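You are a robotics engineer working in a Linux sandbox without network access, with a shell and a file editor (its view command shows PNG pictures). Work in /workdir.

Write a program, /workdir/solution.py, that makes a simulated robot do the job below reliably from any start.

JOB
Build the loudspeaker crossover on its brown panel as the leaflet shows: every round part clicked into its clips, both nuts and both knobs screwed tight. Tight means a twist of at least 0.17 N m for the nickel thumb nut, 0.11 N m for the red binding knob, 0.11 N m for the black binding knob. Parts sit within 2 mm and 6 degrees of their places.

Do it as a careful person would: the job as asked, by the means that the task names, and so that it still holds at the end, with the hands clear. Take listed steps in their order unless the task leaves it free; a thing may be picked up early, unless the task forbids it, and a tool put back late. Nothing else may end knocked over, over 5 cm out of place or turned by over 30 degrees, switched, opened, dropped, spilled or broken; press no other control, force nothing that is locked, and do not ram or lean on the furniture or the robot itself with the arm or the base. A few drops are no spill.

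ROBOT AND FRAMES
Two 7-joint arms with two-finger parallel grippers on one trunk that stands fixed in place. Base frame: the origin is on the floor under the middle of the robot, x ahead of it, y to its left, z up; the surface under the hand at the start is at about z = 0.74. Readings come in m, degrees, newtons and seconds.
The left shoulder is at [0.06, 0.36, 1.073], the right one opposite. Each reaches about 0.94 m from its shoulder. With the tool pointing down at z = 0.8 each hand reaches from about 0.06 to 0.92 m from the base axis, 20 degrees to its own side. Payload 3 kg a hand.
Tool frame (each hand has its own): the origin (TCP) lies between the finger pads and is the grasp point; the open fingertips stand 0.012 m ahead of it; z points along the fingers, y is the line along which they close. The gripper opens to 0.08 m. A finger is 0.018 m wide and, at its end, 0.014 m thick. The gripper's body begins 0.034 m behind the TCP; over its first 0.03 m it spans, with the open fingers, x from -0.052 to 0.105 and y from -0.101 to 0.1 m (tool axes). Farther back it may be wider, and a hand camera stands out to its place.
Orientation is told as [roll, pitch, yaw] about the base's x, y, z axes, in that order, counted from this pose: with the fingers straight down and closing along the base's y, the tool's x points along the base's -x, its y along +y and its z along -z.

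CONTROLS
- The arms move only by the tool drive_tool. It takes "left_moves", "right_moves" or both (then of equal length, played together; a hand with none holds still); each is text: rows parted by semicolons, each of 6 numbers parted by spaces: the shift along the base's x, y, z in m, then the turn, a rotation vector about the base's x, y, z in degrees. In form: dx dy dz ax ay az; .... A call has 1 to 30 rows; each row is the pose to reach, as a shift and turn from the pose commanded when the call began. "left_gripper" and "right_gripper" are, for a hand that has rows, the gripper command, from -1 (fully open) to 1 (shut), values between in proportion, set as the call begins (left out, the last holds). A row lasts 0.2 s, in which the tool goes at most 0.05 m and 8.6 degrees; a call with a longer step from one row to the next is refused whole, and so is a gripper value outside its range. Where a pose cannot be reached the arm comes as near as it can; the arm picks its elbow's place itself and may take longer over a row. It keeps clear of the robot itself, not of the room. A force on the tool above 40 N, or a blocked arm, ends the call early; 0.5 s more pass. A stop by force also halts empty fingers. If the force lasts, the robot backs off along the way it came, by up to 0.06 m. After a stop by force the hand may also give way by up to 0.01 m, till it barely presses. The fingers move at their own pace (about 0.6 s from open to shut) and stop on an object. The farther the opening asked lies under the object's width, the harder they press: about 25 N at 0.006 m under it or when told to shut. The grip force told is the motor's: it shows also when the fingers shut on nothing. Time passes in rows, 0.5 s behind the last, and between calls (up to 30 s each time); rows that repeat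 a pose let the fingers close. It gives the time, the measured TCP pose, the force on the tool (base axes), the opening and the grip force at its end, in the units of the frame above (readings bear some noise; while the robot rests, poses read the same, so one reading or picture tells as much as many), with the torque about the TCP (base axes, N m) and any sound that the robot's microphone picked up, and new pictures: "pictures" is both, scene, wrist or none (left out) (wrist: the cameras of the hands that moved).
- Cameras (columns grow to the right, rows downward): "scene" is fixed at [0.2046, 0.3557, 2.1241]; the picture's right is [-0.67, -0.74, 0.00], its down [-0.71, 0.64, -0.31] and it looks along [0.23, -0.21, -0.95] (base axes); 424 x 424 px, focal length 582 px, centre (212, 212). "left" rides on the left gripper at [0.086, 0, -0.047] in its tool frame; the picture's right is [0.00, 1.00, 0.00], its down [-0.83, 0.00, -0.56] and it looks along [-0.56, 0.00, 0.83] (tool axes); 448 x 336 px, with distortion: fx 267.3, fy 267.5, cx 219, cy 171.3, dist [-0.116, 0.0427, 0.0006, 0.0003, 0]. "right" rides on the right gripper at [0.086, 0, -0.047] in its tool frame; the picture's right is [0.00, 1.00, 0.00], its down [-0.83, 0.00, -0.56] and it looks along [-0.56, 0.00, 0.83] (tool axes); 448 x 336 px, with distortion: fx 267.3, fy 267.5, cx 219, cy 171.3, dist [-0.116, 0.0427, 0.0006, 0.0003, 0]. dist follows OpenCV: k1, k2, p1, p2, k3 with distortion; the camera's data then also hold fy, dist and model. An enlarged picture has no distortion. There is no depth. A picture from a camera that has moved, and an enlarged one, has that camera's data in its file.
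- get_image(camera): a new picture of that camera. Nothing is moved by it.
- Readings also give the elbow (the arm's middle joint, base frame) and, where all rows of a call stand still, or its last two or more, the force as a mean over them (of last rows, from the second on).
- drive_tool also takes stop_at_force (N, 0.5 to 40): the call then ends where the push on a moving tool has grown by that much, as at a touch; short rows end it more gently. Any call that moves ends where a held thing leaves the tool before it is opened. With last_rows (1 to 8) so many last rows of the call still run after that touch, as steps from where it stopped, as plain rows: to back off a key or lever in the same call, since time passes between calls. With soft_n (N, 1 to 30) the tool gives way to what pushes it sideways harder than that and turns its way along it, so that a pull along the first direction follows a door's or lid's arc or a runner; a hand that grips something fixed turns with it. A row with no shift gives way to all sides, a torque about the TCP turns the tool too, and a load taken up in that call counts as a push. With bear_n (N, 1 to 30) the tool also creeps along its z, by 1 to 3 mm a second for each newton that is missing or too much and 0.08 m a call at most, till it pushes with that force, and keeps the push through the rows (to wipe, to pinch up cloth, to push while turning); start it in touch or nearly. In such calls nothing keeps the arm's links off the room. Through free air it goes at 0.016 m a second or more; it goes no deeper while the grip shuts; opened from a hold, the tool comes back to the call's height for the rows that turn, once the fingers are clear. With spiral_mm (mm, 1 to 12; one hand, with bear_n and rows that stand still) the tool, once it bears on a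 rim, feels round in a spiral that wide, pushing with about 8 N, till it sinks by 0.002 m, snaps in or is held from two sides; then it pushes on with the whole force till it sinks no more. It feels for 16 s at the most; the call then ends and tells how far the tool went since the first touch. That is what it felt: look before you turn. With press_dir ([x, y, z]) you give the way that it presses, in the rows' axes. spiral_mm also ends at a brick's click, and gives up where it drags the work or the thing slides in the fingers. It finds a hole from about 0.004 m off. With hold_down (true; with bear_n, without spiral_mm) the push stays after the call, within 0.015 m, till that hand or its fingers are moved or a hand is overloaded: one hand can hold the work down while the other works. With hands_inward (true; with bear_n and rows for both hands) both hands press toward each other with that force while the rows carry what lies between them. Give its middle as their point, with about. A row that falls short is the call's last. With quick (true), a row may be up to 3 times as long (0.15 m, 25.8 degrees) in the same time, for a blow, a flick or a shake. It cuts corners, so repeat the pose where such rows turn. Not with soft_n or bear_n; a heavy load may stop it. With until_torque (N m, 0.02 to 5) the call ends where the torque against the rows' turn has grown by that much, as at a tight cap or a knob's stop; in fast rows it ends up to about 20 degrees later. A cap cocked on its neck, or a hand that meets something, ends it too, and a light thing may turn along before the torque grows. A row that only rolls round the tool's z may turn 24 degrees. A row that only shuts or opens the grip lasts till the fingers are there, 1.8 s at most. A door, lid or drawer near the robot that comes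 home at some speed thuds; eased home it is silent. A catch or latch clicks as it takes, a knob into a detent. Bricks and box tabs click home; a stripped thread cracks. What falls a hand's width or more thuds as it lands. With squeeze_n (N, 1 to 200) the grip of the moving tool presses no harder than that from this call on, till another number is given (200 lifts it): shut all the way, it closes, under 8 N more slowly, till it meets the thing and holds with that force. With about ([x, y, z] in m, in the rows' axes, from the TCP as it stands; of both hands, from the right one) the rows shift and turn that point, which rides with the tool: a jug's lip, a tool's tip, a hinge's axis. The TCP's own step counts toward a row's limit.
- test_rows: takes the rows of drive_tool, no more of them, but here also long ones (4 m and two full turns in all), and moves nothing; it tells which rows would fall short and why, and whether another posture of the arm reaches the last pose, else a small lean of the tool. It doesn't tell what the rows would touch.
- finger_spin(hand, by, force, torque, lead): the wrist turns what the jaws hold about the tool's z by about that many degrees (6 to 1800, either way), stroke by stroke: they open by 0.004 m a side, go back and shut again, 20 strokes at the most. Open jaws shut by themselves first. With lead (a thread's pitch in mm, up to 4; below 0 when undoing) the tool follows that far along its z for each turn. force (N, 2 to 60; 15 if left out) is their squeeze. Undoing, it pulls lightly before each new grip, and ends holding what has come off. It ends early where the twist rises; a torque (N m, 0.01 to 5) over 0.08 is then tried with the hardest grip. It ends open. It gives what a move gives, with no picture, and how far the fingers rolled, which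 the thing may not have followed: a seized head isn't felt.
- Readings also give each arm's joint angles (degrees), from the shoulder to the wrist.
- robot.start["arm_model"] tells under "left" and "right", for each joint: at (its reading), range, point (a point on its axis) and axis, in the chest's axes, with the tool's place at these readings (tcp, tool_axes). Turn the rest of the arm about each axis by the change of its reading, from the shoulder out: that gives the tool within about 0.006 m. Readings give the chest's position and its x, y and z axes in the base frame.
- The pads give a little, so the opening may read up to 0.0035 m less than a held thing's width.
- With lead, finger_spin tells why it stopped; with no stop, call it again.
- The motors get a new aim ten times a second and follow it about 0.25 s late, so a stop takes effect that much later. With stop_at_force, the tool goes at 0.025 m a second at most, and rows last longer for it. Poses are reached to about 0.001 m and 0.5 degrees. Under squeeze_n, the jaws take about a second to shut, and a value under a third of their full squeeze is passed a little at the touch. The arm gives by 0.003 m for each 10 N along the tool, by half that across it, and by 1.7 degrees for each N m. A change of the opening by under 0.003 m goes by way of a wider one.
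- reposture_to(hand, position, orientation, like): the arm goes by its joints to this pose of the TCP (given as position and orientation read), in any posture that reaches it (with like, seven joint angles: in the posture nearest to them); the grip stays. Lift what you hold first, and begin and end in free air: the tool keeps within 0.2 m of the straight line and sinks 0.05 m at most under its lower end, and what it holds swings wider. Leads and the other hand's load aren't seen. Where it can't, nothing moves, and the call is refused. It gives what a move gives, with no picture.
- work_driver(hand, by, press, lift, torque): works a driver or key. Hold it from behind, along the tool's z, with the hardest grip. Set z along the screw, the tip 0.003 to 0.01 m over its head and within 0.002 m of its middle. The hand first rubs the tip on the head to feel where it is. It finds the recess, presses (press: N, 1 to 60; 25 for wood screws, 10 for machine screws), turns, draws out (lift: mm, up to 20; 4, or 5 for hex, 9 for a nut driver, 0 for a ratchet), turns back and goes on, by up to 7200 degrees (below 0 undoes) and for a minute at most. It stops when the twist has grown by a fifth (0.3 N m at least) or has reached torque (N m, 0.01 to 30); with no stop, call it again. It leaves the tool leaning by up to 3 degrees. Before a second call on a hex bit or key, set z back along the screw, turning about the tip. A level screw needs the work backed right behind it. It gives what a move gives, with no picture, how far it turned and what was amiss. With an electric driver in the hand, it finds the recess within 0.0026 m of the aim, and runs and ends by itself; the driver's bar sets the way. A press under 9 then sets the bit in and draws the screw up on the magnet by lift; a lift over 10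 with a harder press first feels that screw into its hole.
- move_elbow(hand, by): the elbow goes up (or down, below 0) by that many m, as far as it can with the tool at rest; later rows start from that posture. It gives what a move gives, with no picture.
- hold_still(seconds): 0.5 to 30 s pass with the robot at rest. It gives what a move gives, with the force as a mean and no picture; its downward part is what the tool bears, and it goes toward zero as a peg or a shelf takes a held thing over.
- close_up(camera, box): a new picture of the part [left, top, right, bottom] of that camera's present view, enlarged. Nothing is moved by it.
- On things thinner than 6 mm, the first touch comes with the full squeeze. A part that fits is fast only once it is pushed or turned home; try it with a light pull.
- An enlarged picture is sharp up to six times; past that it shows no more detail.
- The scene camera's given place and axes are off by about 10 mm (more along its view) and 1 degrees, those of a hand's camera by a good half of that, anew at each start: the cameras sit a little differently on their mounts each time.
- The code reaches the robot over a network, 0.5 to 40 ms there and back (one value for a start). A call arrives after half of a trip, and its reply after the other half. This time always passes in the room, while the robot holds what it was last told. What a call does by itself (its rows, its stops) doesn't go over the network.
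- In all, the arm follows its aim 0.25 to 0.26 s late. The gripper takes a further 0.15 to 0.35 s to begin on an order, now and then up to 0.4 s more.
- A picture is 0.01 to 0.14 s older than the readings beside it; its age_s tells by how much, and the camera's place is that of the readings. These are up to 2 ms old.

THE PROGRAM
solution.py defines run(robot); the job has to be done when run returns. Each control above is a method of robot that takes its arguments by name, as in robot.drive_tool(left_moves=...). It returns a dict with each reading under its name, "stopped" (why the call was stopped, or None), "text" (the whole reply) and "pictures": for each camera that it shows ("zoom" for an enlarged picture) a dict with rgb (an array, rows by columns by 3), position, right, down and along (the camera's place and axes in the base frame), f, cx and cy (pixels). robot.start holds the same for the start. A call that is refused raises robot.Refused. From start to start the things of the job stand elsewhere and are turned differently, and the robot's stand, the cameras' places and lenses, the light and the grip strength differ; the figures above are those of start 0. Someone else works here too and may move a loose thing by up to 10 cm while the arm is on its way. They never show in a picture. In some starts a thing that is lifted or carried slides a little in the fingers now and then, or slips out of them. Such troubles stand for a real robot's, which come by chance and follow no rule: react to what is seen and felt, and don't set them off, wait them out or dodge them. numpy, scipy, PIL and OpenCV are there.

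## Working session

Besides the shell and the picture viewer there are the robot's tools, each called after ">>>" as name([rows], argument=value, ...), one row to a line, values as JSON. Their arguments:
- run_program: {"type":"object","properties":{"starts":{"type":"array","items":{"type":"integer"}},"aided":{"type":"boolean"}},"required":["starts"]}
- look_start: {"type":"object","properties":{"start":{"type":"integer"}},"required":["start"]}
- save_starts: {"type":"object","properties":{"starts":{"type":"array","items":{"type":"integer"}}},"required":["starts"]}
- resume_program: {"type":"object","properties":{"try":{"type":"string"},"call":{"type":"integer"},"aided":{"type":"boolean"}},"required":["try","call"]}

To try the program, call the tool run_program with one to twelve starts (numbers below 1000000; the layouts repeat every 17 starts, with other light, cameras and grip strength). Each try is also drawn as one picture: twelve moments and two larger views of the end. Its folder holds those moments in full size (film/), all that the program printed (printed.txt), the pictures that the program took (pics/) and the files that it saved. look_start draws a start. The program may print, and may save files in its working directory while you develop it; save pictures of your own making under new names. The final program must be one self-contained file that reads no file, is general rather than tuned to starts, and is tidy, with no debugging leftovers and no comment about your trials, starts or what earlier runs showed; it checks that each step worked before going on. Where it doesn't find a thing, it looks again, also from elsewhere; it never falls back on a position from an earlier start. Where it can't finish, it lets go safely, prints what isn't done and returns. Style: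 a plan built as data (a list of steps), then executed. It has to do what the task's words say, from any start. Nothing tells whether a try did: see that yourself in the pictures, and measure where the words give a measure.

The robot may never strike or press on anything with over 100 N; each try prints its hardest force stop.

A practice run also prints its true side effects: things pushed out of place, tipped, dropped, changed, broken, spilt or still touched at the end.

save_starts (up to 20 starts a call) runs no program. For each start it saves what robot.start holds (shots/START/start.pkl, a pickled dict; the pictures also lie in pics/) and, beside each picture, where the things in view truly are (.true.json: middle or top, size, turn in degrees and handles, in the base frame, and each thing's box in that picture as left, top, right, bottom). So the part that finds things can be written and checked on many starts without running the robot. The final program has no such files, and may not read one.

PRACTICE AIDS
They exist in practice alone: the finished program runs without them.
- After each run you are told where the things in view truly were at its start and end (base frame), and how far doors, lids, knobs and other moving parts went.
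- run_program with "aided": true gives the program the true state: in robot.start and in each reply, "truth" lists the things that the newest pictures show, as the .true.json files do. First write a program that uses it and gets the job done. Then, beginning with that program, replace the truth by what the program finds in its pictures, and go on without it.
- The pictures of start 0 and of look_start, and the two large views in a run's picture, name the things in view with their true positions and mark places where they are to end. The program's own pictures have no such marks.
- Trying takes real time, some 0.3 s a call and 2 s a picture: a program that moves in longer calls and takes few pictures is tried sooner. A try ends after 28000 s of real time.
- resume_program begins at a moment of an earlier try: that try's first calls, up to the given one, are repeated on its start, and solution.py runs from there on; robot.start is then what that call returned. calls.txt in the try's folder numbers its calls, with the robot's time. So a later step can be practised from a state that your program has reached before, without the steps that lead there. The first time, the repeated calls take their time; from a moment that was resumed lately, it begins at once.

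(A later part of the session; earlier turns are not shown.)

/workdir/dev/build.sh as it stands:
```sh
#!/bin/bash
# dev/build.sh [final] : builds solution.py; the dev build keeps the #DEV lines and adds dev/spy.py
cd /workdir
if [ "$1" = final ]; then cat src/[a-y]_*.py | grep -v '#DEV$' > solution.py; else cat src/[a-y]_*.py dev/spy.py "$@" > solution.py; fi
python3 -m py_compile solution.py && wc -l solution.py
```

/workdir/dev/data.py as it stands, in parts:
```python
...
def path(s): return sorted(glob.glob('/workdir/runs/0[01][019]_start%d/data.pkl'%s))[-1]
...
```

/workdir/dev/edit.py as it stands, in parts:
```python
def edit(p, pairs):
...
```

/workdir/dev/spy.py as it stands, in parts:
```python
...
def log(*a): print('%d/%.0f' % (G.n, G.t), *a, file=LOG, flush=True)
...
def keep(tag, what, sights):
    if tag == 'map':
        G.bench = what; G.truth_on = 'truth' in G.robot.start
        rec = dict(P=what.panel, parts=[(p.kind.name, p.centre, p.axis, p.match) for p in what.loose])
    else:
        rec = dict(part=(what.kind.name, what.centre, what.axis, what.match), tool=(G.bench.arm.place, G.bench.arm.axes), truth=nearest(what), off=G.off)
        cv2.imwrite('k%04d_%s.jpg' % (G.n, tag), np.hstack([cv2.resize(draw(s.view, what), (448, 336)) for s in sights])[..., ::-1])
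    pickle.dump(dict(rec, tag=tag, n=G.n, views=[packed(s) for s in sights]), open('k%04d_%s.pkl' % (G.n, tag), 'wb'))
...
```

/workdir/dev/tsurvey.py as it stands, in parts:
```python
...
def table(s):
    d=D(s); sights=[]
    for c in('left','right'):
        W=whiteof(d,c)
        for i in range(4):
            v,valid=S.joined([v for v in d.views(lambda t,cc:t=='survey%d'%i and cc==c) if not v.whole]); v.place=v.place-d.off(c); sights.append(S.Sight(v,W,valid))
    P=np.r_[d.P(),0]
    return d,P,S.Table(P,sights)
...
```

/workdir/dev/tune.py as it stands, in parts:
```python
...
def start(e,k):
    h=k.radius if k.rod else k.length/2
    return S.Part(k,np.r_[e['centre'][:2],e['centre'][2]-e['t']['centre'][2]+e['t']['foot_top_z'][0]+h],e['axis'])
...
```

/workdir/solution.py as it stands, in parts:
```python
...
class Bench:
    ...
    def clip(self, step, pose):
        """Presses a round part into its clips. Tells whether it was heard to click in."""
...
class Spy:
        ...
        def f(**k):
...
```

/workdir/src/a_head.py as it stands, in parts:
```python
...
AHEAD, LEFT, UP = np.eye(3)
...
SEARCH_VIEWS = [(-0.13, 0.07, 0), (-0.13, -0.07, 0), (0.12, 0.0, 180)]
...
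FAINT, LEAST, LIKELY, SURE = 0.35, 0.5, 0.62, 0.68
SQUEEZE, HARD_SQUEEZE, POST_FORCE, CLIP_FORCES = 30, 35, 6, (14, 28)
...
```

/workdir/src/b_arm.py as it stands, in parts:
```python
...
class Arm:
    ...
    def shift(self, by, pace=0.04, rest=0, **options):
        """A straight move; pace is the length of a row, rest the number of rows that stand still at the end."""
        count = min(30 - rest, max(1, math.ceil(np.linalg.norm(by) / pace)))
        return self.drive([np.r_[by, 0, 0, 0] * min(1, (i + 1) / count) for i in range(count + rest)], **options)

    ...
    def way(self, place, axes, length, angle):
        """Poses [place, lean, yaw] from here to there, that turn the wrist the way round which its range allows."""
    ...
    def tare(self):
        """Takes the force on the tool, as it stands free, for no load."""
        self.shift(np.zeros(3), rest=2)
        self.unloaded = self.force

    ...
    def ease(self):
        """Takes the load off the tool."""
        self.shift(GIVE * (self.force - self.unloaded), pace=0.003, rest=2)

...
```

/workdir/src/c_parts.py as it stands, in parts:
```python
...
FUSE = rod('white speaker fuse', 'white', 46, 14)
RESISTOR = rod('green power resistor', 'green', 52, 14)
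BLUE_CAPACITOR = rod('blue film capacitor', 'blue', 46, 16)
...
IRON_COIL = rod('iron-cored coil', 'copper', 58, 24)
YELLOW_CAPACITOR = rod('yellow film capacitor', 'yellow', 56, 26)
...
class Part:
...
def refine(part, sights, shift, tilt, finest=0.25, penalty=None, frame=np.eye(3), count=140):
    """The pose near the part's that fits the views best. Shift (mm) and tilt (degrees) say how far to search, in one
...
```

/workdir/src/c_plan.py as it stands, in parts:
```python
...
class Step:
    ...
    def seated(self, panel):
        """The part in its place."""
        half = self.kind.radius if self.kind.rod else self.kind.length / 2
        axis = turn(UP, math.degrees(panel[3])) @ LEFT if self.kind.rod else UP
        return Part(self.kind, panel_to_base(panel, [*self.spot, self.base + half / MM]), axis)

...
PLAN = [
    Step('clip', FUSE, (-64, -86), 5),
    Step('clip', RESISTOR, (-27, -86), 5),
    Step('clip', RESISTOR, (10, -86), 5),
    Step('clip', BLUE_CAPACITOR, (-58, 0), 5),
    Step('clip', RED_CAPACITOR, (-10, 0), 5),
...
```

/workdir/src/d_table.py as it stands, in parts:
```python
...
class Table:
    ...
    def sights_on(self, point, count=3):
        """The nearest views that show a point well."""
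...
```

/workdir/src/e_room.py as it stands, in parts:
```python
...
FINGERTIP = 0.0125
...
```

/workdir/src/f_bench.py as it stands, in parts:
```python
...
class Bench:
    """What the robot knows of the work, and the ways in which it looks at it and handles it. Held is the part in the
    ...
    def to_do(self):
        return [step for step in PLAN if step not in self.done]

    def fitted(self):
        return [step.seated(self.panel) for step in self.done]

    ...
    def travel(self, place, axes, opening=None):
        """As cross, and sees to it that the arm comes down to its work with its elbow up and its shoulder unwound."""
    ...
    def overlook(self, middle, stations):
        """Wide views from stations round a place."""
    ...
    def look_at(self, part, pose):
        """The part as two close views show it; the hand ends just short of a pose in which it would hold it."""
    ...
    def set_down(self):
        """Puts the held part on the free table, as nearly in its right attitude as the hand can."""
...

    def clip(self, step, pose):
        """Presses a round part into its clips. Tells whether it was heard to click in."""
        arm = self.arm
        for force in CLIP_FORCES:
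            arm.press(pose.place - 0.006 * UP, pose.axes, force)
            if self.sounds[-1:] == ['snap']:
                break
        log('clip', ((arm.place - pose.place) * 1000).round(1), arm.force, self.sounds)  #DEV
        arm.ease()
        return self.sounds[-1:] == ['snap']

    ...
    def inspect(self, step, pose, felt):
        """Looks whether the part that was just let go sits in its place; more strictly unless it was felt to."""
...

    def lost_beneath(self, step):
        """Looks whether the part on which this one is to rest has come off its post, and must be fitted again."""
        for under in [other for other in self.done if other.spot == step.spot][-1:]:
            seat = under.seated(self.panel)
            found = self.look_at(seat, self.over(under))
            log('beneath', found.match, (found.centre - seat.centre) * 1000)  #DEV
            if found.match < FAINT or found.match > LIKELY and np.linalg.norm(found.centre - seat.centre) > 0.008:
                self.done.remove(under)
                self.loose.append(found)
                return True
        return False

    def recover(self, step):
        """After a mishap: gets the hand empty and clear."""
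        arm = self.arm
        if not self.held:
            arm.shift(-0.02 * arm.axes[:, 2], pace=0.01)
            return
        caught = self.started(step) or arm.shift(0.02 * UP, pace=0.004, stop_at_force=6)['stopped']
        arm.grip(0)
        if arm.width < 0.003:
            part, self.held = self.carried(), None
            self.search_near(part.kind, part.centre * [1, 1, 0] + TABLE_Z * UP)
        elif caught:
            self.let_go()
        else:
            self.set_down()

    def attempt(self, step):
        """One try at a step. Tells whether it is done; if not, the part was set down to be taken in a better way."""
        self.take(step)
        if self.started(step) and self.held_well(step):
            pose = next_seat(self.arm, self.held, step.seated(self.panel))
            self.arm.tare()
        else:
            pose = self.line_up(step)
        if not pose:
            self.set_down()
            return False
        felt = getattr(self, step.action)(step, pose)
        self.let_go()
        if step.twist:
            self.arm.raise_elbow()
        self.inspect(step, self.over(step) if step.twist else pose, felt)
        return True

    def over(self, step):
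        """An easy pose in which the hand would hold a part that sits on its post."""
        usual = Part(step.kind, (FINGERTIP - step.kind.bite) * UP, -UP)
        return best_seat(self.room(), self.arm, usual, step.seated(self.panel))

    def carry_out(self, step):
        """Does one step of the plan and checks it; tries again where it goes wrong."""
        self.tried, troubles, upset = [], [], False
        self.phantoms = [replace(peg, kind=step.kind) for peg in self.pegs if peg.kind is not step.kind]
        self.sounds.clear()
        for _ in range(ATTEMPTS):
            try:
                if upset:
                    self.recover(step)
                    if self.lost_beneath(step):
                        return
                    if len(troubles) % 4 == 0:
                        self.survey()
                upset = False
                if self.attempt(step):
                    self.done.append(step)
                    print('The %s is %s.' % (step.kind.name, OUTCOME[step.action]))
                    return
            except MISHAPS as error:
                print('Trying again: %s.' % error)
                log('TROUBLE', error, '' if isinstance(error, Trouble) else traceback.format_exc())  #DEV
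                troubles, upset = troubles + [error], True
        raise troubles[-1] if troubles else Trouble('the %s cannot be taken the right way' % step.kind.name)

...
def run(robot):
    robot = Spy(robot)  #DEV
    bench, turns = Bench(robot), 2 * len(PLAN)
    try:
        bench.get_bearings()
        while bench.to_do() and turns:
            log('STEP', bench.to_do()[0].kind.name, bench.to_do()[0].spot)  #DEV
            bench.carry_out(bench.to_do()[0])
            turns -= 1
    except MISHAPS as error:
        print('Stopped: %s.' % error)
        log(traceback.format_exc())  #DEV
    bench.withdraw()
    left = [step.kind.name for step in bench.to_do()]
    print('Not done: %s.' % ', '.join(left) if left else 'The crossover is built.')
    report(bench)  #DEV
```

```bash
cd /workdir; grep -a -B4 -A6 "heard: pop" runs/021_start9/log.txt | cut -c1-200; echo; grep -a -B3 -A4 "heard: pop" runs/026_start52/log.txt | cut -c1-200; echo; grep -a -B9 -A3 "heard: pop" runs/026_start52/moves.txt | sed 's/\[[^]]*\] \[[^]]*\] None/None/' | cut -c1-220; echo;  grep -a -B9 -A3 "heard: pop" runs/021_start9/moves.txt | sed 's/\[[^]]*\] \[[^]]*\] None/None/' | cut -c1-220
```

```text
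626/490 look iron-cored coil 0.79 moved [0.3 0.4 0.1] [ 0.01  0.98 -0.18] TRUE err [-0.1  0.7 -0.1] tilt 10
634/499 down False [-0.7  0.6  0.2] [-0.3  0.  -0.2]
636/502    ['heard: snap']
637/503 clip False [0.1 0.2 1.6] [-2.6  3.2 10.4]
639/505    ['heard: pop']
644/508 look iron-cored coil 0.76 moved [0.  0.3 0.3] [ 0.01  1.   -0.  ] TRUE err [0.2 0.3 0.3] tilt 0
648/508 track 46 [ 0.4 -0.2  0.   4.5] 
648/508 inspect [-0.   0.7  0.3] 0.8
648/508 STEP yellow film capacitor (-15, 86)
648/508 grasp right cost 3.2 [0.4568 0.266  0.7619] [ -2. -13.   0.] 169.0 held [-0.  0.  3.]
655/518 look yellow film capacitor 0.73 moved [0.8 0.6 0.2] [ 0.95 -0.18  0.23] TRUE err [0.2 0.5 0.2] tilt 14

634/552 unwind [-42.8 -43.3  15.6 164.   12.5  59.3 -37.8] [ 15.1   3.2   3.  132.4  -0.3  44.4  18.4] [ 0.5502 -0.1997  0.96  ]
640/557 look iron-cored coil 0.69 moved [0.1 0.2 2. ] [0. 1. 0.] TRUE err [ 0.6  0.3 -0.1] tilt 0
646/564 down False [-0.9 -0.1  0.4] [ 0.5 -1.6 -0.8]
647/565    drive_tool ['heard: pop'] pop
648/566    drive_tool ['heard: snap'] snap
655/576 clip [-0.2  0.4 -7. ] [-1.17 -0.31 21.73] ['snap', 'pop', 'snap']
664/585 look iron-cored coil 0.79 moved [-0.5  0.3  0.1] [-0.  1.  0.] TRUE err [0.1 0.1 0.1] tilt 0
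668/585 track 46 [-0.1  0.5  0.   5.8] 

633 549.4 l 7 [-0.1671  0.3236  0.1993 -0.2344  0.5508 90.2984] {'quick': True} -> [0.3301, 0.4988, 1.021] [0.0, -0.1, 0.1] [0.3, 0.5, 0.3] -0.02 0.0312 0.1 None []
635 554.0 r 7 [ -0.1206   0.3762  -0.136  -15.8187 -15.5542  88.8233] {'quick': True, 'right_gripper': 0.050000000000000044} -> [0.4288, 0.1774, 0.8239] [-19.8, 0.0, 89.8] [0.0, -0.3, 0.8] -0.04 0.0379 0.2 None []
638 556.0 r 2 [ 0.0515 -0.0009 -0.008  -0.101  -0.1995  0.001 ] {'right_gripper': 0.050000000000000044} -> [0.4801, 0.1762, 0.8175] [-20.1, 0.4, 89.9] [0.3, 0.9, 0.1] 0.01 0.0379 0.1 None []
641 558.5 r 1 [ 0.0031  0.0008 -0.0084  0.4005  0.199   0.1037] {'stop_at_force': 8, 'right_gripper': 0.050000000000000044} -> [0.4834, 0.176, 0.8085] [-19.9, 0.0, 89.8] [-1.2, 1.0, -0.4] 0.01 0.0379 0.1 None []
642 559.4 r 2 [ 0.0045  0.     -0.011  -0.     -0.      0.    ] {} -> [0.4885, 0.1765, 0.7968] [-19.9, 0.0, 89.8] [-0.9, 0.0, -0.5] -0.02 0.0379 0.0 None []
643 561.0 r 5 [ 0.0031 -0.     -0.0085  0.      0.      0.    ] {'stop_at_force': 5} -> [0.4929, 0.1762, 0.7873] [-19.9, 0.0, 89.8] [-0.3, 0.1, -0.1] -0.02 0.0379 0.1 None []
644 562.5 r 5 [ 0.0022 -0.     -0.0088  0.      0.      0.    ] {'stop_at_force': 5} -> [0.4941, 0.176, 0.779] [-19.9, 0.0, 89.8] [0.0, -0.6, -0.2] -0.01 0.0379 0.1 None []
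645 563.4 r 2 [ 0.001  -0.     -0.0017  0.      0.      0.    ] {'stop_at_force': 5} -> [0.495, 0.1755, 0.778] [-19.9, 0.0, 89.8] [0.2, -0.7, -0.1] 0.0 0.0379 0.1 None []
646 564.1 r 1 [ 0.0002  0.0006 -0.0006  0.      0.      0.    ] {'stop_at_force': 5} -> [0.4954, 0.1772, 0.7771] [-19.9, 0.0, 89.8] [0.5, -1.6, -0.8] -0.01 0.0379 0.1 None []
647 565.2 r 1 [0. 0. 0. 0. 0. 0.] {'squeeze_n': 30, 'right_gripper': 1.0} -> [0.4953, 0.1773, 0.7769] [-19.9, 0.0, 89.8] [0.8, -0.5, -0.1] -0.03 0.0232 20.7 None ['heard: pop']
648 566.4 r 3 [0. 0. 0. 0. 0. 0.] {} -> [0.4955, 0.1773, 0.7772] [-19.9, 0.0, 89.8] [0.3, 1.1, 0.3] 0.0 0.0232 20.9 None ['heard: snap']
    press [-2.2  0.4  5.7] [0. 0. 0.] [-0.01, -0.03, 0.0] 0.0232 ['snap', 'pop', 'snap']
649 567.7 r 4 [ 0.0017 -0.0003 -0.003   0.     15.92    0.    ] {} -> [0.4972, 0.1769, 0.7756] [-4.1, -0.1, 89.9] [0.3, 1.2, 3.7] -0.03 0.023 20.9 None []

630 493.6 l 1 [-0.0008 -0.0005 -0.0008 -0.      0.      0.    ] {} -> [0.4971, 0.0328, 0.8033] [0.1, -10.0, -90.4] [-1.2, 0.7, 0.0] 0.0 0.0381 0.0 [-17.7, 40.7, 47.9, 127.7, -48.6, 26.6, -24.4] None []
631 494.3 l 1 [-0.     -0.0012  0.0004 -0.      0.      0.    ] {} -> [0.4972, 0.0314, 0.8032] [0.1, -10.0, -90.4] [-0.5, 0.4, -0.4] 0.0 0.0381 0.2 [-17.5, 40.8, 47.9, 127.5, -48.6, 26.7, -24.3] None []
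632 495.8 l 5 [-0.     -0.0016 -0.0089  0.      0.      0.    ] {'stop_at_force': 5} -> [0.4972, 0.0285, 0.794] [0.1, -10.0, -90.4] [-0.1, 0.0, 0.3] 0.01 0.0381 0.2 [-16.6, 42.5, 47.0, 126.6, -50.8, 26.5, -22.7] None []
633 497.3 l 5 [-0.     -0.0005 -0.0089  0.      0.      0.    ] {'stop_at_force': 5} -> [0.4966, 0.0291, 0.7845] [0.1, -10.0, -90.5] [0.0, 0.0, -0.2] 0.0 0.0381 0.0 [-15.6, 43.3, 45.5, 126.2, -51.9, 25.6, -22.1] None []
634 498.6 l 4 [-0.     -0.0017 -0.0058  0.      0.      0.    ] {'stop_at_force': 5} -> [0.4975, 0.0265, 0.7788] [0.1, -10.0, -90.4] [-0.3, 0.0, -0.2] -0.03 0.0381 0.1 [-14.4, 44.1, 44.5, 125.4, -52.4, 25.3, -21.6] None 
635 499.7 l 1 [0. 0. 0. 0. 0. 0.] {'squeeze_n': 30, 'left_gripper': 1.0} -> [0.4974, 0.0265, 0.7785] [0.1, -10.0, -90.4] [0.0, 1.3, 0.5] -0.01 0.0227 32.2 [-14.4, 44.1, 44.5, 125.4, -52.5, 25.4, -21.6] None []
636 501.7 l 7 [-0.     -0.0009 -0.006   8.1116  0.      0.    ] {'stop_at_force': 15} -> [0.4973, 0.0257, 0.7752] [0.2, -2.1, -90.7] [2.8, 2.6, 5.4] -0.03 0.0227 32.4 [-9.1, 42.9, 42.6, 122.6, -52.1, 33.2, -19.3] None ['
637 502.8 l 3 [-0.     -0.     -0.0027  1.7925  0.      0.4577] {'stop_at_force': 15} -> [0.4973, 0.0256, 0.7751] [0.4, -0.6, -90.3] [-2.6, 3.2, 10.4] -0.18 0.0227 31.8 [-8.0, 42.6, 42.1, 122.0, -52.0, 34.6, -18.5] None 
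638 503.5 l 1 [-0.0003  0.0003  0.0021  0.      0.      0.    ] {} -> [0.4973, 0.0256, 0.7751] [0.4, -0.6, -90.3] [-1.0, 1.6, 5.4] -0.19 0.0227 32.5 [-8.0, 42.5, 42.1, 122.0, -52.0, 34.6, -18.5] None []
639 505.3 l 1 [0. 0. 0. 0. 0. 0.] {'left_gripper': 0.245} -> [0.4973, 0.0256, 0.7751] [0.4, -0.6, -90.4] [1.2, 0.6, -0.5] -0.04 0.0296 0.0 [-8.0, 42.5, 42.1, 122.1, -52.0, 34.6, -18.5] None ['heard: pop']
640 506.4 l 3 [-0.0002  0.0004  0.035   0.      0.      0.    ] {} -> [0.4962, 0.0284, 0.8067] [0.0, -0.3, -90.3] [0.3, -0.7, 0.2] -0.01 0.0296 0.1 [-11.3, 38.5, 46.2, 124.0, -47.6, 37.1, -21.3] None []
641 507.4 l 2 [-0.0445 -0.002   0.0335 -0.3021 -0.3984  0.0031] {'left_gripper': 0.25} -> [0.4525, 0.0254, 0.8395] [0.5, -0.6, -90.3] [-0.3, 0.2, 0.6] -0.01 0.0296 0.0 [-15.1, 30.5, 52.4, 132.1, -43.4, 35.4, -19.9] None 
643 508.3 l 2 [ 0.0444  0.0005 -0.024   0.0005  0.1    -0.001 ] {'left_gripper': 0.25} -> [0.4988, 0.0257, 0.8149] [0.2, -0.6, -90.4] [0.1, -0.8, 0.2] 0.02 0.0296 0.0 [-11.3, 37.6, 46.6, 123.7, -46.0, 37.3, -22.4] None [
```

```bash
cd /workdir
cat > dev/raw.py <<'EOF'
import numpy as np
np.set_printoptions(suppress=True, linewidth=200, precision=1)
class R:
    def __init__(s, robot, side):
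        s.r, s.side = robot, side; s.p0 = np.array(robot.start[side + '_position']); s.take(robot.start, 'start')
    def take(s, r, tag, show=True):
        k = s.side + '_'; s.reply = r; s.p = np.array(r[k + 'position']); s.f = np.array(r.get(k + 'mean force', r[k + 'wrist_force'])); s.w = r[k + 'grip_width']; s.heard = r.get('heard')
        t = [x for x in r.get('truth') or [] if s.name in x['name']] if hasattr(s, 'name') else []
        if show or s.heard: print(tag, (s.p - s.p0) * 1000, 'F', s.f, 'T', np.array(r[k + 'torque']) * 10, 'w', round(s.w * 1000, 1), s.heard or '', r.get('stopped') and 'STOP' or '', t and (t[0]['centre'], t[0]['yaw'], t[0]['tilt']) or '')
        return r
    def go(s, mm, tag='', show=True, rest=2, rot=(0, 0, 0), **o):
        row = ' '.join('%.5f' % v for v in [*(np.array(mm) / 1000), *rot])
        return s.take(s.r.drive_tool(**{s.side + '_moves': '; '.join([row] * (1 + rest))}, **o), tag or 'go', show)
    def grip(s, mm, tag='', rest=0, **o):
        return s.go([0, 0, 0], tag or 'grip %s' % mm, rest=rest, **{s.side + '_gripper': float(np.clip(1 - mm / 40, -1, 1))}, **o)
    def wait(s, t): return s.take(s.r.hold_still(seconds=t), 'wait')
    def tug(s, limit, far=5):
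        z = s.p[2]
        for i in range(40):
            s.go([0, 0, 0.7], ' up', show=i % 2 == 1)
            if s.f[2] < -limit or s.p[2] > z + far / 1000: break
    def press(s, limit):
        for i in range(30):
            s.go([0, 0, -1.5], ' down', show=False)
            if s.f[2] > limit: break
        s.take(dict(s.reply, heard=None), 'pressed')
EOF
cat > dev/p1.py <<'EOF'
def run(robot):
    r = R(robot, 'left')
    r.grip(30.8); r.wait(3)
    r.grip(0, squeeze_n=10); r.wait(1)
    r.tug(12, 4)
    r.press(12); r.go([0, 0, 3.5], 'ease')
    r.tug(25, 4)
EOF
cat dev/raw.py dev/p1.py > solution.py; sed -n 548,553p runs/029_start103/calls.txt
```

```text
548 464.2 s drive_tool
549 465.5 s drive_tool
550 466.8 s drive_tool
551 467.9 s drive_tool
552 469.1 s drive_tool
553 470.7 s drive_tool
```

>>> resume_program(try="029_start103", call=550)

```text
start 103: the program ran to its end; ended at 515 s after 41 calls; force stops 0; side effects: xo core is still touched; picture: runs/030_start103/film.png
truly, at the start (base frame, m): large air coil middle [0.673, -0.197, 0.765], turned -151.0 degrees; clamp disc middle [0.607, -0.113, 0.762], turned -90.0 degrees; small air coil middle [0.743, -0.105, 0.75], turned 13.0 degrees; clamp disc middle [0.607, -0.201, 0.762], turned -90.0 degrees; red post collar middle [0.359, -0.087, 0.744], turned 0.0 degrees; black post collar middle [0.381, 0.139, 0.744], turned 171.0 degrees; green power resistor middle [0.41, 0.321, 0.747], turned 7.0 degrees; blue film capacitor middle [0.699, 0.127, 0.748], turned 30.0 degrees; white speaker fuse middle [0.725, 0.192, 0.747], turned -36.0 degrees; yellow film capacitor middle [0.593, 0.449, 0.753], turned 93.0 degrees; red tweeter capacitor middle [0.737, 0.319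, 0.756], turned 169.0 degrees; green power resistor middle [0.663, 0.274, 0.759], turned -90.0 degrees; iron-cored coil middle [0.728, 0.387, 0.752], turned 91.0 degrees; nickel thumb nut middle [0.522, -0.264, 0.747], turned -165.0 degrees; nickel thumb nut middle [0.465, -0.237, 0.75], turned -35.0 degrees; red binding knob middle [0.746, -0.015, 0.749], turned -60.0 degrees
truly, at the end (base frame, m): large air coil middle [0.673, -0.197, 0.765], turned -151.0 degrees; clamp disc middle [0.607, -0.113, 0.762], turned -90.0 degrees; small air coil middle [0.743, -0.105, 0.75], turned 13.0 degrees; clamp disc middle [0.607, -0.201, 0.762], turned -90.0 degrees; red post collar middle [0.359, -0.087, 0.744], turned 0.0 degrees; black post collar middle [0.381, 0.139, 0.744], turned 171.0 degrees; green power resistor middle [0.532, 0.004, 0.767], turned -90.0 degrees; blue film capacitor middle [0.501, 0.09, 0.77], turned 90.0 degrees; white speaker fuse middle [0.495, 0.005, 0.768], turned -90.0 degrees; yellow film capacitor middle [0.593, 0.449, 0.753], turned 93.0 degrees; red tweeter capacitor middle [0.549, 0.09, 0.772], turned 90.0 degrees; green power resistor middle [0.569, 0.004, 0.767], turned 90.0 degrees; iron-cored coil middle [0.497, 0.177, 0.776], turned 90.0 degrees; nickel thumb nut middle [0.522, -0.264, 0.747], turned -165.0 degrees; nickel thumb nut middle [0.465, -0.237, 0.75], turned -35.0 degrees; red binding knob middle [0.746, -0.015, 0.749], turned -60.0 degrees
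start [0. 0. 0.] F [ 2.2 -0.9  2. ] T [-1.3 -0.3  0.4] w 23.0   
grip 30.8 [-0.9  0.4 -1.1] F [ 1.2 -0.4  1.1] T [-0.3 -0.2  0.3] w 31.0 pop  
wait [-0.7  0.3 -0.9] F [ 0.1 -0.  -0.1] T [-0.2 -0.1 -0.3] w 31.0   
grip 0 [ 0.   0.5 -0.7] F [ 1.3 -0.1  0.3] T [0.  0.  0.2] w 23.4 snap  
wait [ 0.   0.5 -0.7] F [ 3.5 -0.8 -0. ] T [0.  0.2 0. ] w 23.4   
 up [-0.6  0.3 -0.6] F [ 1.2 -0.2 -2.1] T [ 0.2 -0.4  0.3] w 23.4   
 up [-1.4  0.8  1.2] F [ 0.5 -0.1 -0.4] T [-0.4  0.1 -0.2] w 23.4 pop  
 up [-1.7  0.6  2.3] F [ 0.5 -0.1 -1.3] T [-0.4  0.2 -0.1] w 23.4   
 up [-1.3  0.7  4. ] F [-0.1  0.2 -1.1] T [0.  0.2 0.1] w 23.4   
 down [-1.2 -0.1 -0.7] F [-1.5 -0.6  1.6] T [0.  0.  0.4] w 23.4 snap  
pressed [ -1.1  -0.3 -15. ] F [-5.3 -0.4 12.5] T [0.8 0.8 0.5] w 23.8   
ease [ -1.1  -0.3 -15. ] F [-1.6 -0.3  3.3] T [0.  0.1 0.2] w 23.8   
 up [ -1.1  -0.3 -15. ] F [-0.4 -0.4  0.2] T [ 1.2  0.3 -0.2] w 23.8   
 up [ -1.1  -0.3 -15. ] F [-0.  -0.3 -3.2] T [-0.3  0.   0.5] w 23.8   
 up [ -0.7  -0.2 -13.3] F [ 0.7 -0.6 -5.9] T [ 0.  -0.2  0. ] w 23.8   
 up [ -1.5   0.4 -12.5] F [ 0.1 -0.1 -5.6] T [-0.2  0.   0.7] w 23.7   
 up [ -0.9   0.8 -11. ] F [ 0.3 -0.5 -5.9] T [-0.3  0.   0.6] w 23.7   
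 up [-0.7  0.8 -9.7] F [ 0.6 -1.1 -6.2] T [ 0.1  0.1 -0.1] w 23.7
```

```bash
cd /workdir; cat > dev/p1.py <<'EOF'
def run(robot):
    r = R(robot, 'left')
    def null():
        for i in range(4):
            r.go(np.array([0.15, 0.15, 0.3]) * r.f, ' null', show=False)
        r.take(dict(r.reply, heard=None), 'nulled')
    null(); r.grip(30.8)
    for k in range(3):
        r.grip(0, squeeze_n=30); r.grip(30.8)
    r.grip(0, squeeze_n=30); r.press(14); r.go([0, 0, 4], 'ease'); r.grip(30.8)
    r.grip(0, squeeze_n=30); r.press(8); r.grip(30.8)
    r.go([0, 0, 1.5]); r.grip(0, squeeze_n=30); r.grip(0, squeeze_n=10); r.grip(0, squeeze_n=3); r.grip(30.8)
    r.go([0, 0, 22], 'rise'); r.grip(0, squeeze_n=30); r.go([0, 0, -4]); r.press(8); r.go([0, 0, 8], 'rise'); r.wait(2)
EOF
cat dev/raw.py dev/p1.py > solution.py
```

```text
(no output)
```

>>> resume_program(try="029_start103", call=550)

```text
start 103: the program ran to its end; ended at 508 s after 35 calls; force stops 0; side effects: none; picture: runs/031_start103/film.png
truly, at the start (base frame, m): large air coil middle [0.673, -0.197, 0.765], turned -151.0 degrees; clamp disc middle [0.607, -0.113, 0.762], turned -90.0 degrees; small air coil middle [0.743, -0.105, 0.75], turned 13.0 degrees; clamp disc middle [0.607, -0.201, 0.762], turned -90.0 degrees; red post collar middle [0.359, -0.087, 0.744], turned 0.0 degrees; black post collar middle [0.381, 0.139, 0.744], turned 171.0 degrees; green power resistor middle [0.41, 0.321, 0.747], turned 7.0 degrees; blue film capacitor middle [0.699, 0.127, 0.748], turned 30.0 degrees; white speaker fuse middle [0.725, 0.192, 0.747], turned -36.0 degrees; yellow film capacitor middle [0.593, 0.449, 0.753], turned 93.0 degrees; red tweeter capacitor middle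 [0.737, 0.319, 0.756], turned 169.0 degrees; green power resistor middle [0.663, 0.274, 0.759], turned -90.0 degrees; iron-cored coil middle [0.728, 0.387, 0.752], turned 91.0 degrees; nickel thumb nut middle [0.522, -0.264, 0.747], turned -165.0 degrees; nickel thumb nut middle [0.465, -0.237, 0.75], turned -35.0 degrees; red binding knob middle [0.746, -0.015, 0.749], turned -60.0 degrees
truly, at the end (base frame, m): large air coil middle [0.673, -0.197, 0.765], turned -151.0 degrees; clamp disc middle [0.607, -0.113, 0.762], turned -90.0 degrees; small air coil middle [0.743, -0.105, 0.75], turned 13.0 degrees; clamp disc middle [0.607, -0.201, 0.762], turned -90.0 degrees; red post collar middle [0.359, -0.087, 0.744], turned 0.0 degrees; black post collar middle [0.381, 0.139, 0.744], turned 171.0 degrees; green power resistor middle [0.533, 0.004, 0.766], turned -90.0 degrees; blue film capacitor middle [0.502, 0.089, 0.767], turned 90.0 degrees; white speaker fuse middle [0.496, 0.004, 0.766], turned -90.0 degrees; red tweeter capacitor middle [0.55, 0.09, 0.769], turned 90.0 degrees; green power resistor middle [0.57, 0.003, 0.766], turned 90.0 degrees; iron-cored coil middle [0.498, 0.176, 0.771], turned 89.0 degrees; nickel thumb nut middle [0.522, -0.264, 0.747], turned -165.0 degrees; nickel thumb nut middle [0.465, -0.237, 0.75], turned -35.0 degrees; red binding knob middle [0.746, -0.015, 0.749], turned -60.0 degrees; black binding knob middle [0.734, -0.154, 0.749], turned 178.0 degrees
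start [0. 0. 0.] F [ 2.2 -0.9  2. ] T [-1.3 -0.3  0.4] w 23.0   
nulled [0.1 0.  0. ] F [ 0.  -0.3  0.1] T [ 0.9 -0.6 -1.2] w 23.0   
grip 30.8 [ 0.4  0.  -1.1] F [-0.1  0.2  0.4] T [-0.1 -0.2  0. ] w 31.2 pop  
grip 0 [ 0.4  0.  -1. ] F [0. 0. 0.] T [ 0.4  0.  -0.1] w 23.4   
grip 30.8 [ 0.4  0.  -1. ] F [0.  0.2 0.1] T [-0.1  0.1  0.1] w 31.2   
grip 0 [ 0.4  0.  -1. ] F [-0.  -0.1  0.1] T [ 0.5  0.1 -0.2] w 23.1   
grip 30.8 [ 0.4  0.  -1. ] F [ 0.1 -0.2 -0.2] T [-0.5 -0.1 -0.3] w 31.1   
grip 0 [ 0.4  0.  -1. ] F [ 0.1 -0.  -0. ] T [ 0.1 -0.3 -0.1] w 23.1   
grip 30.8 [ 0.4  0.  -1. ] F [-0.4 -0.   0. ] T [-0.3 -0.2 -0.1] w 31.4   
grip 0 [ 0.4  0.  -1. ] F [ 0.  -0.1  0.1] T [0.1 0.2 0. ] w 22.9   
 down [ 0.4  0.  -0.9] F [-0.7  0.3  3.3] T [-0.2  0.3 -0.1] w 22.9 snap  
pressed [ 0.4  0.  -0.9] F [-4.8  2.4 16.2] T [0.3 1.1 0. ] w 22.9   
ease [ 0.4  0.  -0.9] F [-1.6  0.6  5.3] T [0.  0.4 0. ] w 22.9   
grip 30.8 [ 0.3  0.  -0.9] F [ 0.2 -0.2  0.2] T [-0.1  0.   0. ] w 31.1   
grip 0 [ 0.4  0.  -0.9] F [ 0.2  0.  -0.1] T [-0.2 -0.2  0.2] w 23.1   
pressed [ 0.4  0.  -0.9] F [-2.1  1.1  8.1] T [0.1 0.4 0.1] w 23.1   
grip 30.8 [ 0.3  0.  -0.9] F [-0.  -0.  -0.1] T [0.1 0.2 0. ] w 30.9   
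go [ 0.2  0.2 -2.4] F [-0.  -0.1  0.1] T [ 0.   0.1 -0.1] w 30.9   
grip 0 [ 0.2  0.2 -2.4] F [-0.1 -0.   0. ] T [0.1 0.3 0. ] w 23.2   
grip 0 [ 0.2  0.2 -2.4] F [-0.1 -0.1 -0. ] T [ 0.2 -0.1 -0.2] w 23.3   
grip 0 [ 0.2  0.2 -2.4] F [ 0.3 -0.   0.2] T [-0.1  0.3  0. ] w 23.9   
grip 30.8 [ 0.2  0.2 -2.3] F [-0.2  0.2 -0.1] T [-0.1  0.1 -0.1] w 31.4   
rise [-0.1 -0.5 18.8] F [-0.2 -0.   0.1] T [ 0.2 -0.3  0.1] w 31.4   
grip 0 [-0.1 -0.5 18.8] F [0.1 0.1 0. ] T [-0.2 -0.1 -0.2] w 0.1   
go [ 0.4 -0.5 14.6] F [ 0.1 -0.1 -0.1] T [ 0.1  0.  -0.1] w 0.1   
pressed [ 0.3 -0.6 13.9] F [-2.7  1.8 10.2] T [ 1.1 -0.1  0.1] w 0.1   
rise [-0.5 -0.3 17. ] F [-0.3 -0.1  0.1] T [-0.1  0.  -0.1] w 0.1   
wait [-0.5 -0.3 17. ] F [-0.  -0.1 -0. ] T [0.3 0.  0.4] w 0.1
```

```bash
cd /workdir
cat > /tmp/e2.py <<'EOF'
import sys; sys.path.insert(0, 'dev')
from edit import edit
edit('src/f_bench.py', [
('''    def clip(self, step, pose):
        """Presses a round part into its clips. Tells whether it was heard to click in."""
''', '''    def clip(self, _, pose):
        """Presses a round part into its clips. Tells whether it was heard to click in."""
'''),
(("    def lost_beneath(self, step):", "    def recover(self, step):"), '''    def press_home(self, step):
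        """A round part can pop out of its catch and still lie in its place. While the sounds of this step tell of
        one, presses on them with the shut fingertips, the last fitted first."""
        arm, rods = self.arm, [other for other in reversed(self.done) if other.kind.rod]
        for force, other in itertools.product(CLIP_FORCES, rods):
            if self.sounds.count('snap') - self.sounds.count('pop') >= step.kind.rod:
                return
            print('A part has come unclicked; pressing on the %s.' % other.kind.name)
            pose = self.over(other, -other.kind.radius)
            self.travel(pose.place + 0.012 * UP, pose.axes, 0.0)
            arm.tare()
            arm.press(pose.place - 0.006 * UP, pose.axes, force)
            log('press home', other.kind.name, round(pose.cost, 1), ((arm.place - pose.place) * 1000).round(1), arm.force, self.sounds)  #DEV
            arm.shift(0.04 * UP, pace=0.01)

    def came_off(self, step):
        """Looks closely whether a fitted part has left its place; if so, it is to be fitted again."""
        seat = step.seated(self.panel)
        found = self.look_at(seat, self.over(step))
        log('came off?', found.match, (found.centre - seat.centre) * 1000)  #DEV
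        gone = found.match < FAINT or found.match > LIKELY and np.linalg.norm(found.centre - seat.centre) > 0.008
        if gone:
            print('The %s has left its place.' % step.kind.name)
            self.done.remove(step)
            self.loose.append(found)
        return gone

    def review(self):
        """Looks over the finished work, and closely at each uppermost part that does not show in its place."""
        self.table.take(self.overlook(self.panel, SEARCH_VIEWS))
        keep('review', self.fitted()[0], self.table.sights)  #DEV
        for step in [step for step in PLAN if step.action != 'slip']:
            seat = step.seated(self.panel)
            sights = self.table.sights_on(seat.centre)
            log('review', step.kind.name, len(sights), sights and round(refine(seat, sights, 1.0, 3, 0.5).match, 2))  #DEV
            if not sights or refine(seat, sights, 1.0, 3, 0.5).match < LEAST:
                self.came_off(step)

'''),
('''        self.inspect(step, self.over(step) if step.twist else pose, felt)
        return True

    def over(self, step):
        """An easy pose in which the hand would hold a part that sits on its post."""
        usual = Part(step.kind, (FINGERTIP - step.kind.bite) * UP, -UP)
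''', '''        self.inspect(step, self.over(step) if step.twist else pose, felt)
        self.done.append(step)

    def over(self, step, bite=None):
        """An easy pose of the hand at a part in its place, with the fingertips that far past the part's middle."""
        usual = Part(step.kind, (FINGERTIP - (bite or step.kind.bite)) * UP, AHEAD if step.kind.rod else -UP)
'''),
('''        """One try at a step. Tells whether it is done; if not, the part was set down to be taken in a better way."""
''', '''        """One try at a step. A part that is not held well is only set down, to be taken in a better way."""
'''),
('''            self.set_down()
            return False
        felt''', '''            self.set_down()
            return
        felt'''),
('''                    if self.lost_beneath(step):
                        return
''', '''                    beneath = [other for other in self.done if other.spot == step.spot]
                    if beneath and self.came_off(beneath[-1]):
                        return
'''),
('''                if self.attempt(step):
                    self.done.append(step)
''', '''                if step not in self.done:
                    self.attempt(step)
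                if step in self.done:
                    self.press_home(step)
'''),
('''            turns -= 1
''', '''            turns -= 1
            if not bench.to_do():
                bench.review()
'''),
])
EOF
python3 /tmp/e2.py && dev/build.sh final && python3 dev/lint.py; cat > dev/pp.py <<'EOF'
# provokes pops, to try press_home: after each clip, pull the part till it pops and lower it again without a push
ONLY = [PLAN[i] for i in (0, 1, 3, 5, 6, 8)]
_gb = Bench.get_bearings
def gb(b):
    _gb(b); b.to_do = lambda: [s for s in ONLY if s not in b.done]
Bench.get_bearings = gb
_clip = Bench.clip
def clip(b, step, pose):
    r = _clip(b, step, pose); arm = b.arm; z = arm.place[2]
    if step.kind in (IRON_COIL, YELLOW_CAPACITOR, BLUE_CAPACITOR, FUSE, RESISTOR) and r:
        least = 0
        for i in range(14):
            arm.shift(0.0007 * UP, rest=2); least = min(least, arm.force[2] - arm.unloaded[2])
            if b.sounds[-1] == 'pop' or arm.place[2] > z + 0.002: break
        log('PROVOKED', step.kind.name, b.sounds, round(least, 1), round((arm.place[2] - z) * 1000, 1))
        if b.sounds[-1] != 'pop': arm.shift((z - arm.place[2]) * UP, rest=2); arm.ease()
    return r
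Bench.clip = clip
_slip = Bench.slip
def slip(b, step, pose):
    b.sounds.append('pop'); return _slip(b, step, pose)
Bench.slip = slip
_came = Bench.came_off
def review(b):
    for s in b.done[:]: _came(b, s)
Bench.review = review
EOF
dev/build.sh dev/pp.py
```

```text
2073 solution.py
2212 solution.py
```

>>> run_program(starts=[103,110], aided=true)

```text
start 103: the program ran to its end; ended at 840 s after 865 calls; force stops 0; side effects: none; picture: runs/032_start103/film.png
truly, at the start (base frame, m): large air coil middle [0.673, -0.197, 0.765], turned -151.0 degrees; clamp disc middle [0.607, -0.113, 0.762], turned -90.0 degrees; small air coil middle [0.743, -0.105, 0.75], turned 13.0 degrees; clamp disc middle [0.607, -0.201, 0.762], turned -90.0 degrees; red post collar middle [0.359, -0.087, 0.744], turned 0.0 degrees; black post collar middle [0.381, 0.139, 0.744], turned 171.0 degrees; green power resistor middle [0.41, 0.321, 0.747], turned 7.0 degrees; blue film capacitor middle [0.699, 0.127, 0.748], turned 30.0 degrees; white speaker fuse middle [0.725, 0.192, 0.747], turned -36.0 degrees; yellow film capacitor middle [0.593, 0.449, 0.753], turned 93.0 degrees; red tweeter capacitor middle [0.737, 0.319, 0.756], turned 169.0 degrees; green power resistor middle [0.663, 0.274, 0.759], turned -90.0 degrees; iron-cored coil middle [0.728, 0.387, 0.752], turned 91.0 degrees; nickel thumb nut middle [0.522, -0.264, 0.747], turned -165.0 degrees; nickel thumb nut middle [0.465, -0.237, 0.75], turned -35.0 degrees; red binding knob middle [0.746, -0.015, 0.749], turned -60.0 degrees
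truly, at the end (base frame, m): large air coil middle [0.673, -0.197, 0.765], turned -151.0 degrees; clamp disc middle [0.607, -0.113, 0.762], turned -90.0 degrees; small air coil middle [0.743, -0.105, 0.75], turned 13.0 degrees; clamp disc middle [0.607, -0.201, 0.762], turned -90.0 degrees; red post collar middle [0.611, 0.033, 0.758], turned 30.0 degrees; black post collar middle [0.381, 0.139, 0.744], turned 171.0 degrees; green power resistor middle [0.528, 0.008, 0.766], turned -91.0 degrees; blue film capacitor middle [0.498, 0.094, 0.767], turned 89.0 degrees; white speaker fuse middle [0.491, 0.008, 0.766], turned -91.0 degrees; yellow film capacitor middle [0.542, 0.18, 0.772], turned 89.0 degrees; red tweeter capacitor middle [0.737, 0.319, 0.756], turned 169.0 degrees; green power resistor middle [0.663, 0.274, 0.759], turned -89.0 degrees; nickel thumb nut middle [0.522, -0.264, 0.747], turned -165.0 degrees; nickel thumb nut middle [0.465, -0.237, 0.75], turned -35.0 degrees; red binding knob middle [0.746, -0.015, 0.749], turned -60.0 degrees; black binding knob middle [0.734, -0.154, 0.749], turned 178.0 degrees
The white speaker fuse is in its clips.
The green power resistor is in its clips.
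The blue film capacitor is in its clips.
Trying again: the left arm lost what it held.
The iron-cored coil is in its clips.
The yellow film capacitor is in its clips.
A part has come unclicked; pressing on the yellow film capacitor.
A part has come unclicked; pressing on the iron-cored coil.
A part has come unclicked; pressing on the blue film capacitor.
A part has come unclicked; pressing on the green power resistor.
A part has come unclicked; pressing on the white speaker fuse.
A part has come unclicked; pressing on the yellow film capacitor.
A part has come unclicked; pressing on the iron-cored coil.
A part has come unclicked; pressing on the blue film capacitor.
A part has come unclicked; pressing on the green power resistor.
A part has come unclicked; pressing on the white speaker fuse.
The red post collar is down on its post.
The crossover is built.

start 110: the program ran to its end; ended at 757 s after 802 calls; force stops 0; side effects: none; picture: runs/032_start110/film.png
truly, at the start (base frame, m): large air coil middle [0.465, -0.151, 0.753], turned -177.0 degrees; clamp disc middle [0.654, -0.131, 0.762], turned -91.0 degrees; small air coil middle [0.711, -0.112, 0.762], turned 177.0 degrees; clamp disc middle [0.652, -0.219, 0.762], turned -91.0 degrees; red post collar middle [0.766, 0.066, 0.744], turned -45.0 degrees; black post collar middle [0.718, -0.177, 0.756], turned 30.0 degrees; green power resistor middle [0.827, 0.369, 0.747], turned -82.0 degrees; blue film capacitor middle [0.58, 0.381, 0.76], turned -85.0 degrees; white speaker fuse middle [0.679, 0.447, 0.747], turned 159.0 degrees; yellow film capacitor middle [0.456, 0.218, 0.753], turned 96.0 degrees; red tweeter capacitor middle [0.727, 0.205, 0.75], turned -115.0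 degrees; green power resistor middle [0.501, 0.415, 0.747], turned 69.0 degrees; iron-cored coil middle [0.74, 0.128, 0.752], turned -133.0 degrees; nickel thumb nut middle [0.816, -0.189, 0.747], turned 118.0 degrees; nickel thumb nut middle [0.47, 0.078, 0.747], turned 172.0 degrees; red binding knob middle [0.798, -0.253, 0.749], turned 76.0 degrees
truly, at the end (base frame, m): large air coil middle [0.465, -0.151, 0.753], turned -177.0 degrees; clamp disc middle [0.654, -0.131, 0.762], turned -91.0 degrees; small air coil middle [0.711, -0.112, 0.762], turned 177.0 degrees; clamp disc middle [0.652, -0.219, 0.762], turned -91.0 degrees; red post collar middle [0.658, 0.033, 0.758], turned -40.0 degrees; black post collar middle [0.718, -0.177, 0.756], turned 30.0 degrees; green power resistor middle [0.575, 0.008, 0.766], turned -91.0 degrees; blue film capacitor middle [0.545, 0.094, 0.767], turned -91.0 degrees; white speaker fuse middle [0.538, 0.008, 0.766], turned 89.0 degrees; yellow film capacitor middle [0.589, 0.179, 0.772], turned 89.0 degrees; red tweeter capacitor middle [0.727, 0.205, 0.75], turned -115.0 degrees; green power resistor middle [0.501, 0.415, 0.747], turned 69.0 degrees; iron-cored coil middle [0.542, 0.18, 0.771], turned -91.0 degrees; nickel thumb nut middle [0.816, -0.189, 0.747], turned 118.0 degrees; nickel thumb nut middle [0.47, 0.078, 0.747], turned 172.0 degrees; red binding knob middle [0.798, -0.253, 0.749], turned 76.0 degrees
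The white speaker fuse is in its clips.
The green power resistor is in its clips.
The blue film capacitor is in its clips.
A part has come unclicked; pressing on the iron-cored coil.
The iron-cored coil is in its clips.
The yellow film capacitor is in its clips.
A part has come unclicked; pressing on the yellow film capacitor.
A part has come unclicked; pressing on the iron-cored coil.
A part has come unclicked; pressing on the blue film capacitor.
A part has come unclicked; pressing on the green power resistor.
A part has come unclicked; pressing on the white speaker fuse.
A part has come unclicked; pressing on the yellow film capacitor.
A part has come unclicked; pressing on the iron-cored coil.
A part has come unclicked; pressing on the blue film capacitor.
A part has come unclicked; pressing on the green power resistor.
A part has come unclicked; pressing on the white speaker fuse.
The red post collar is down on its post.
The crossover is built.
```

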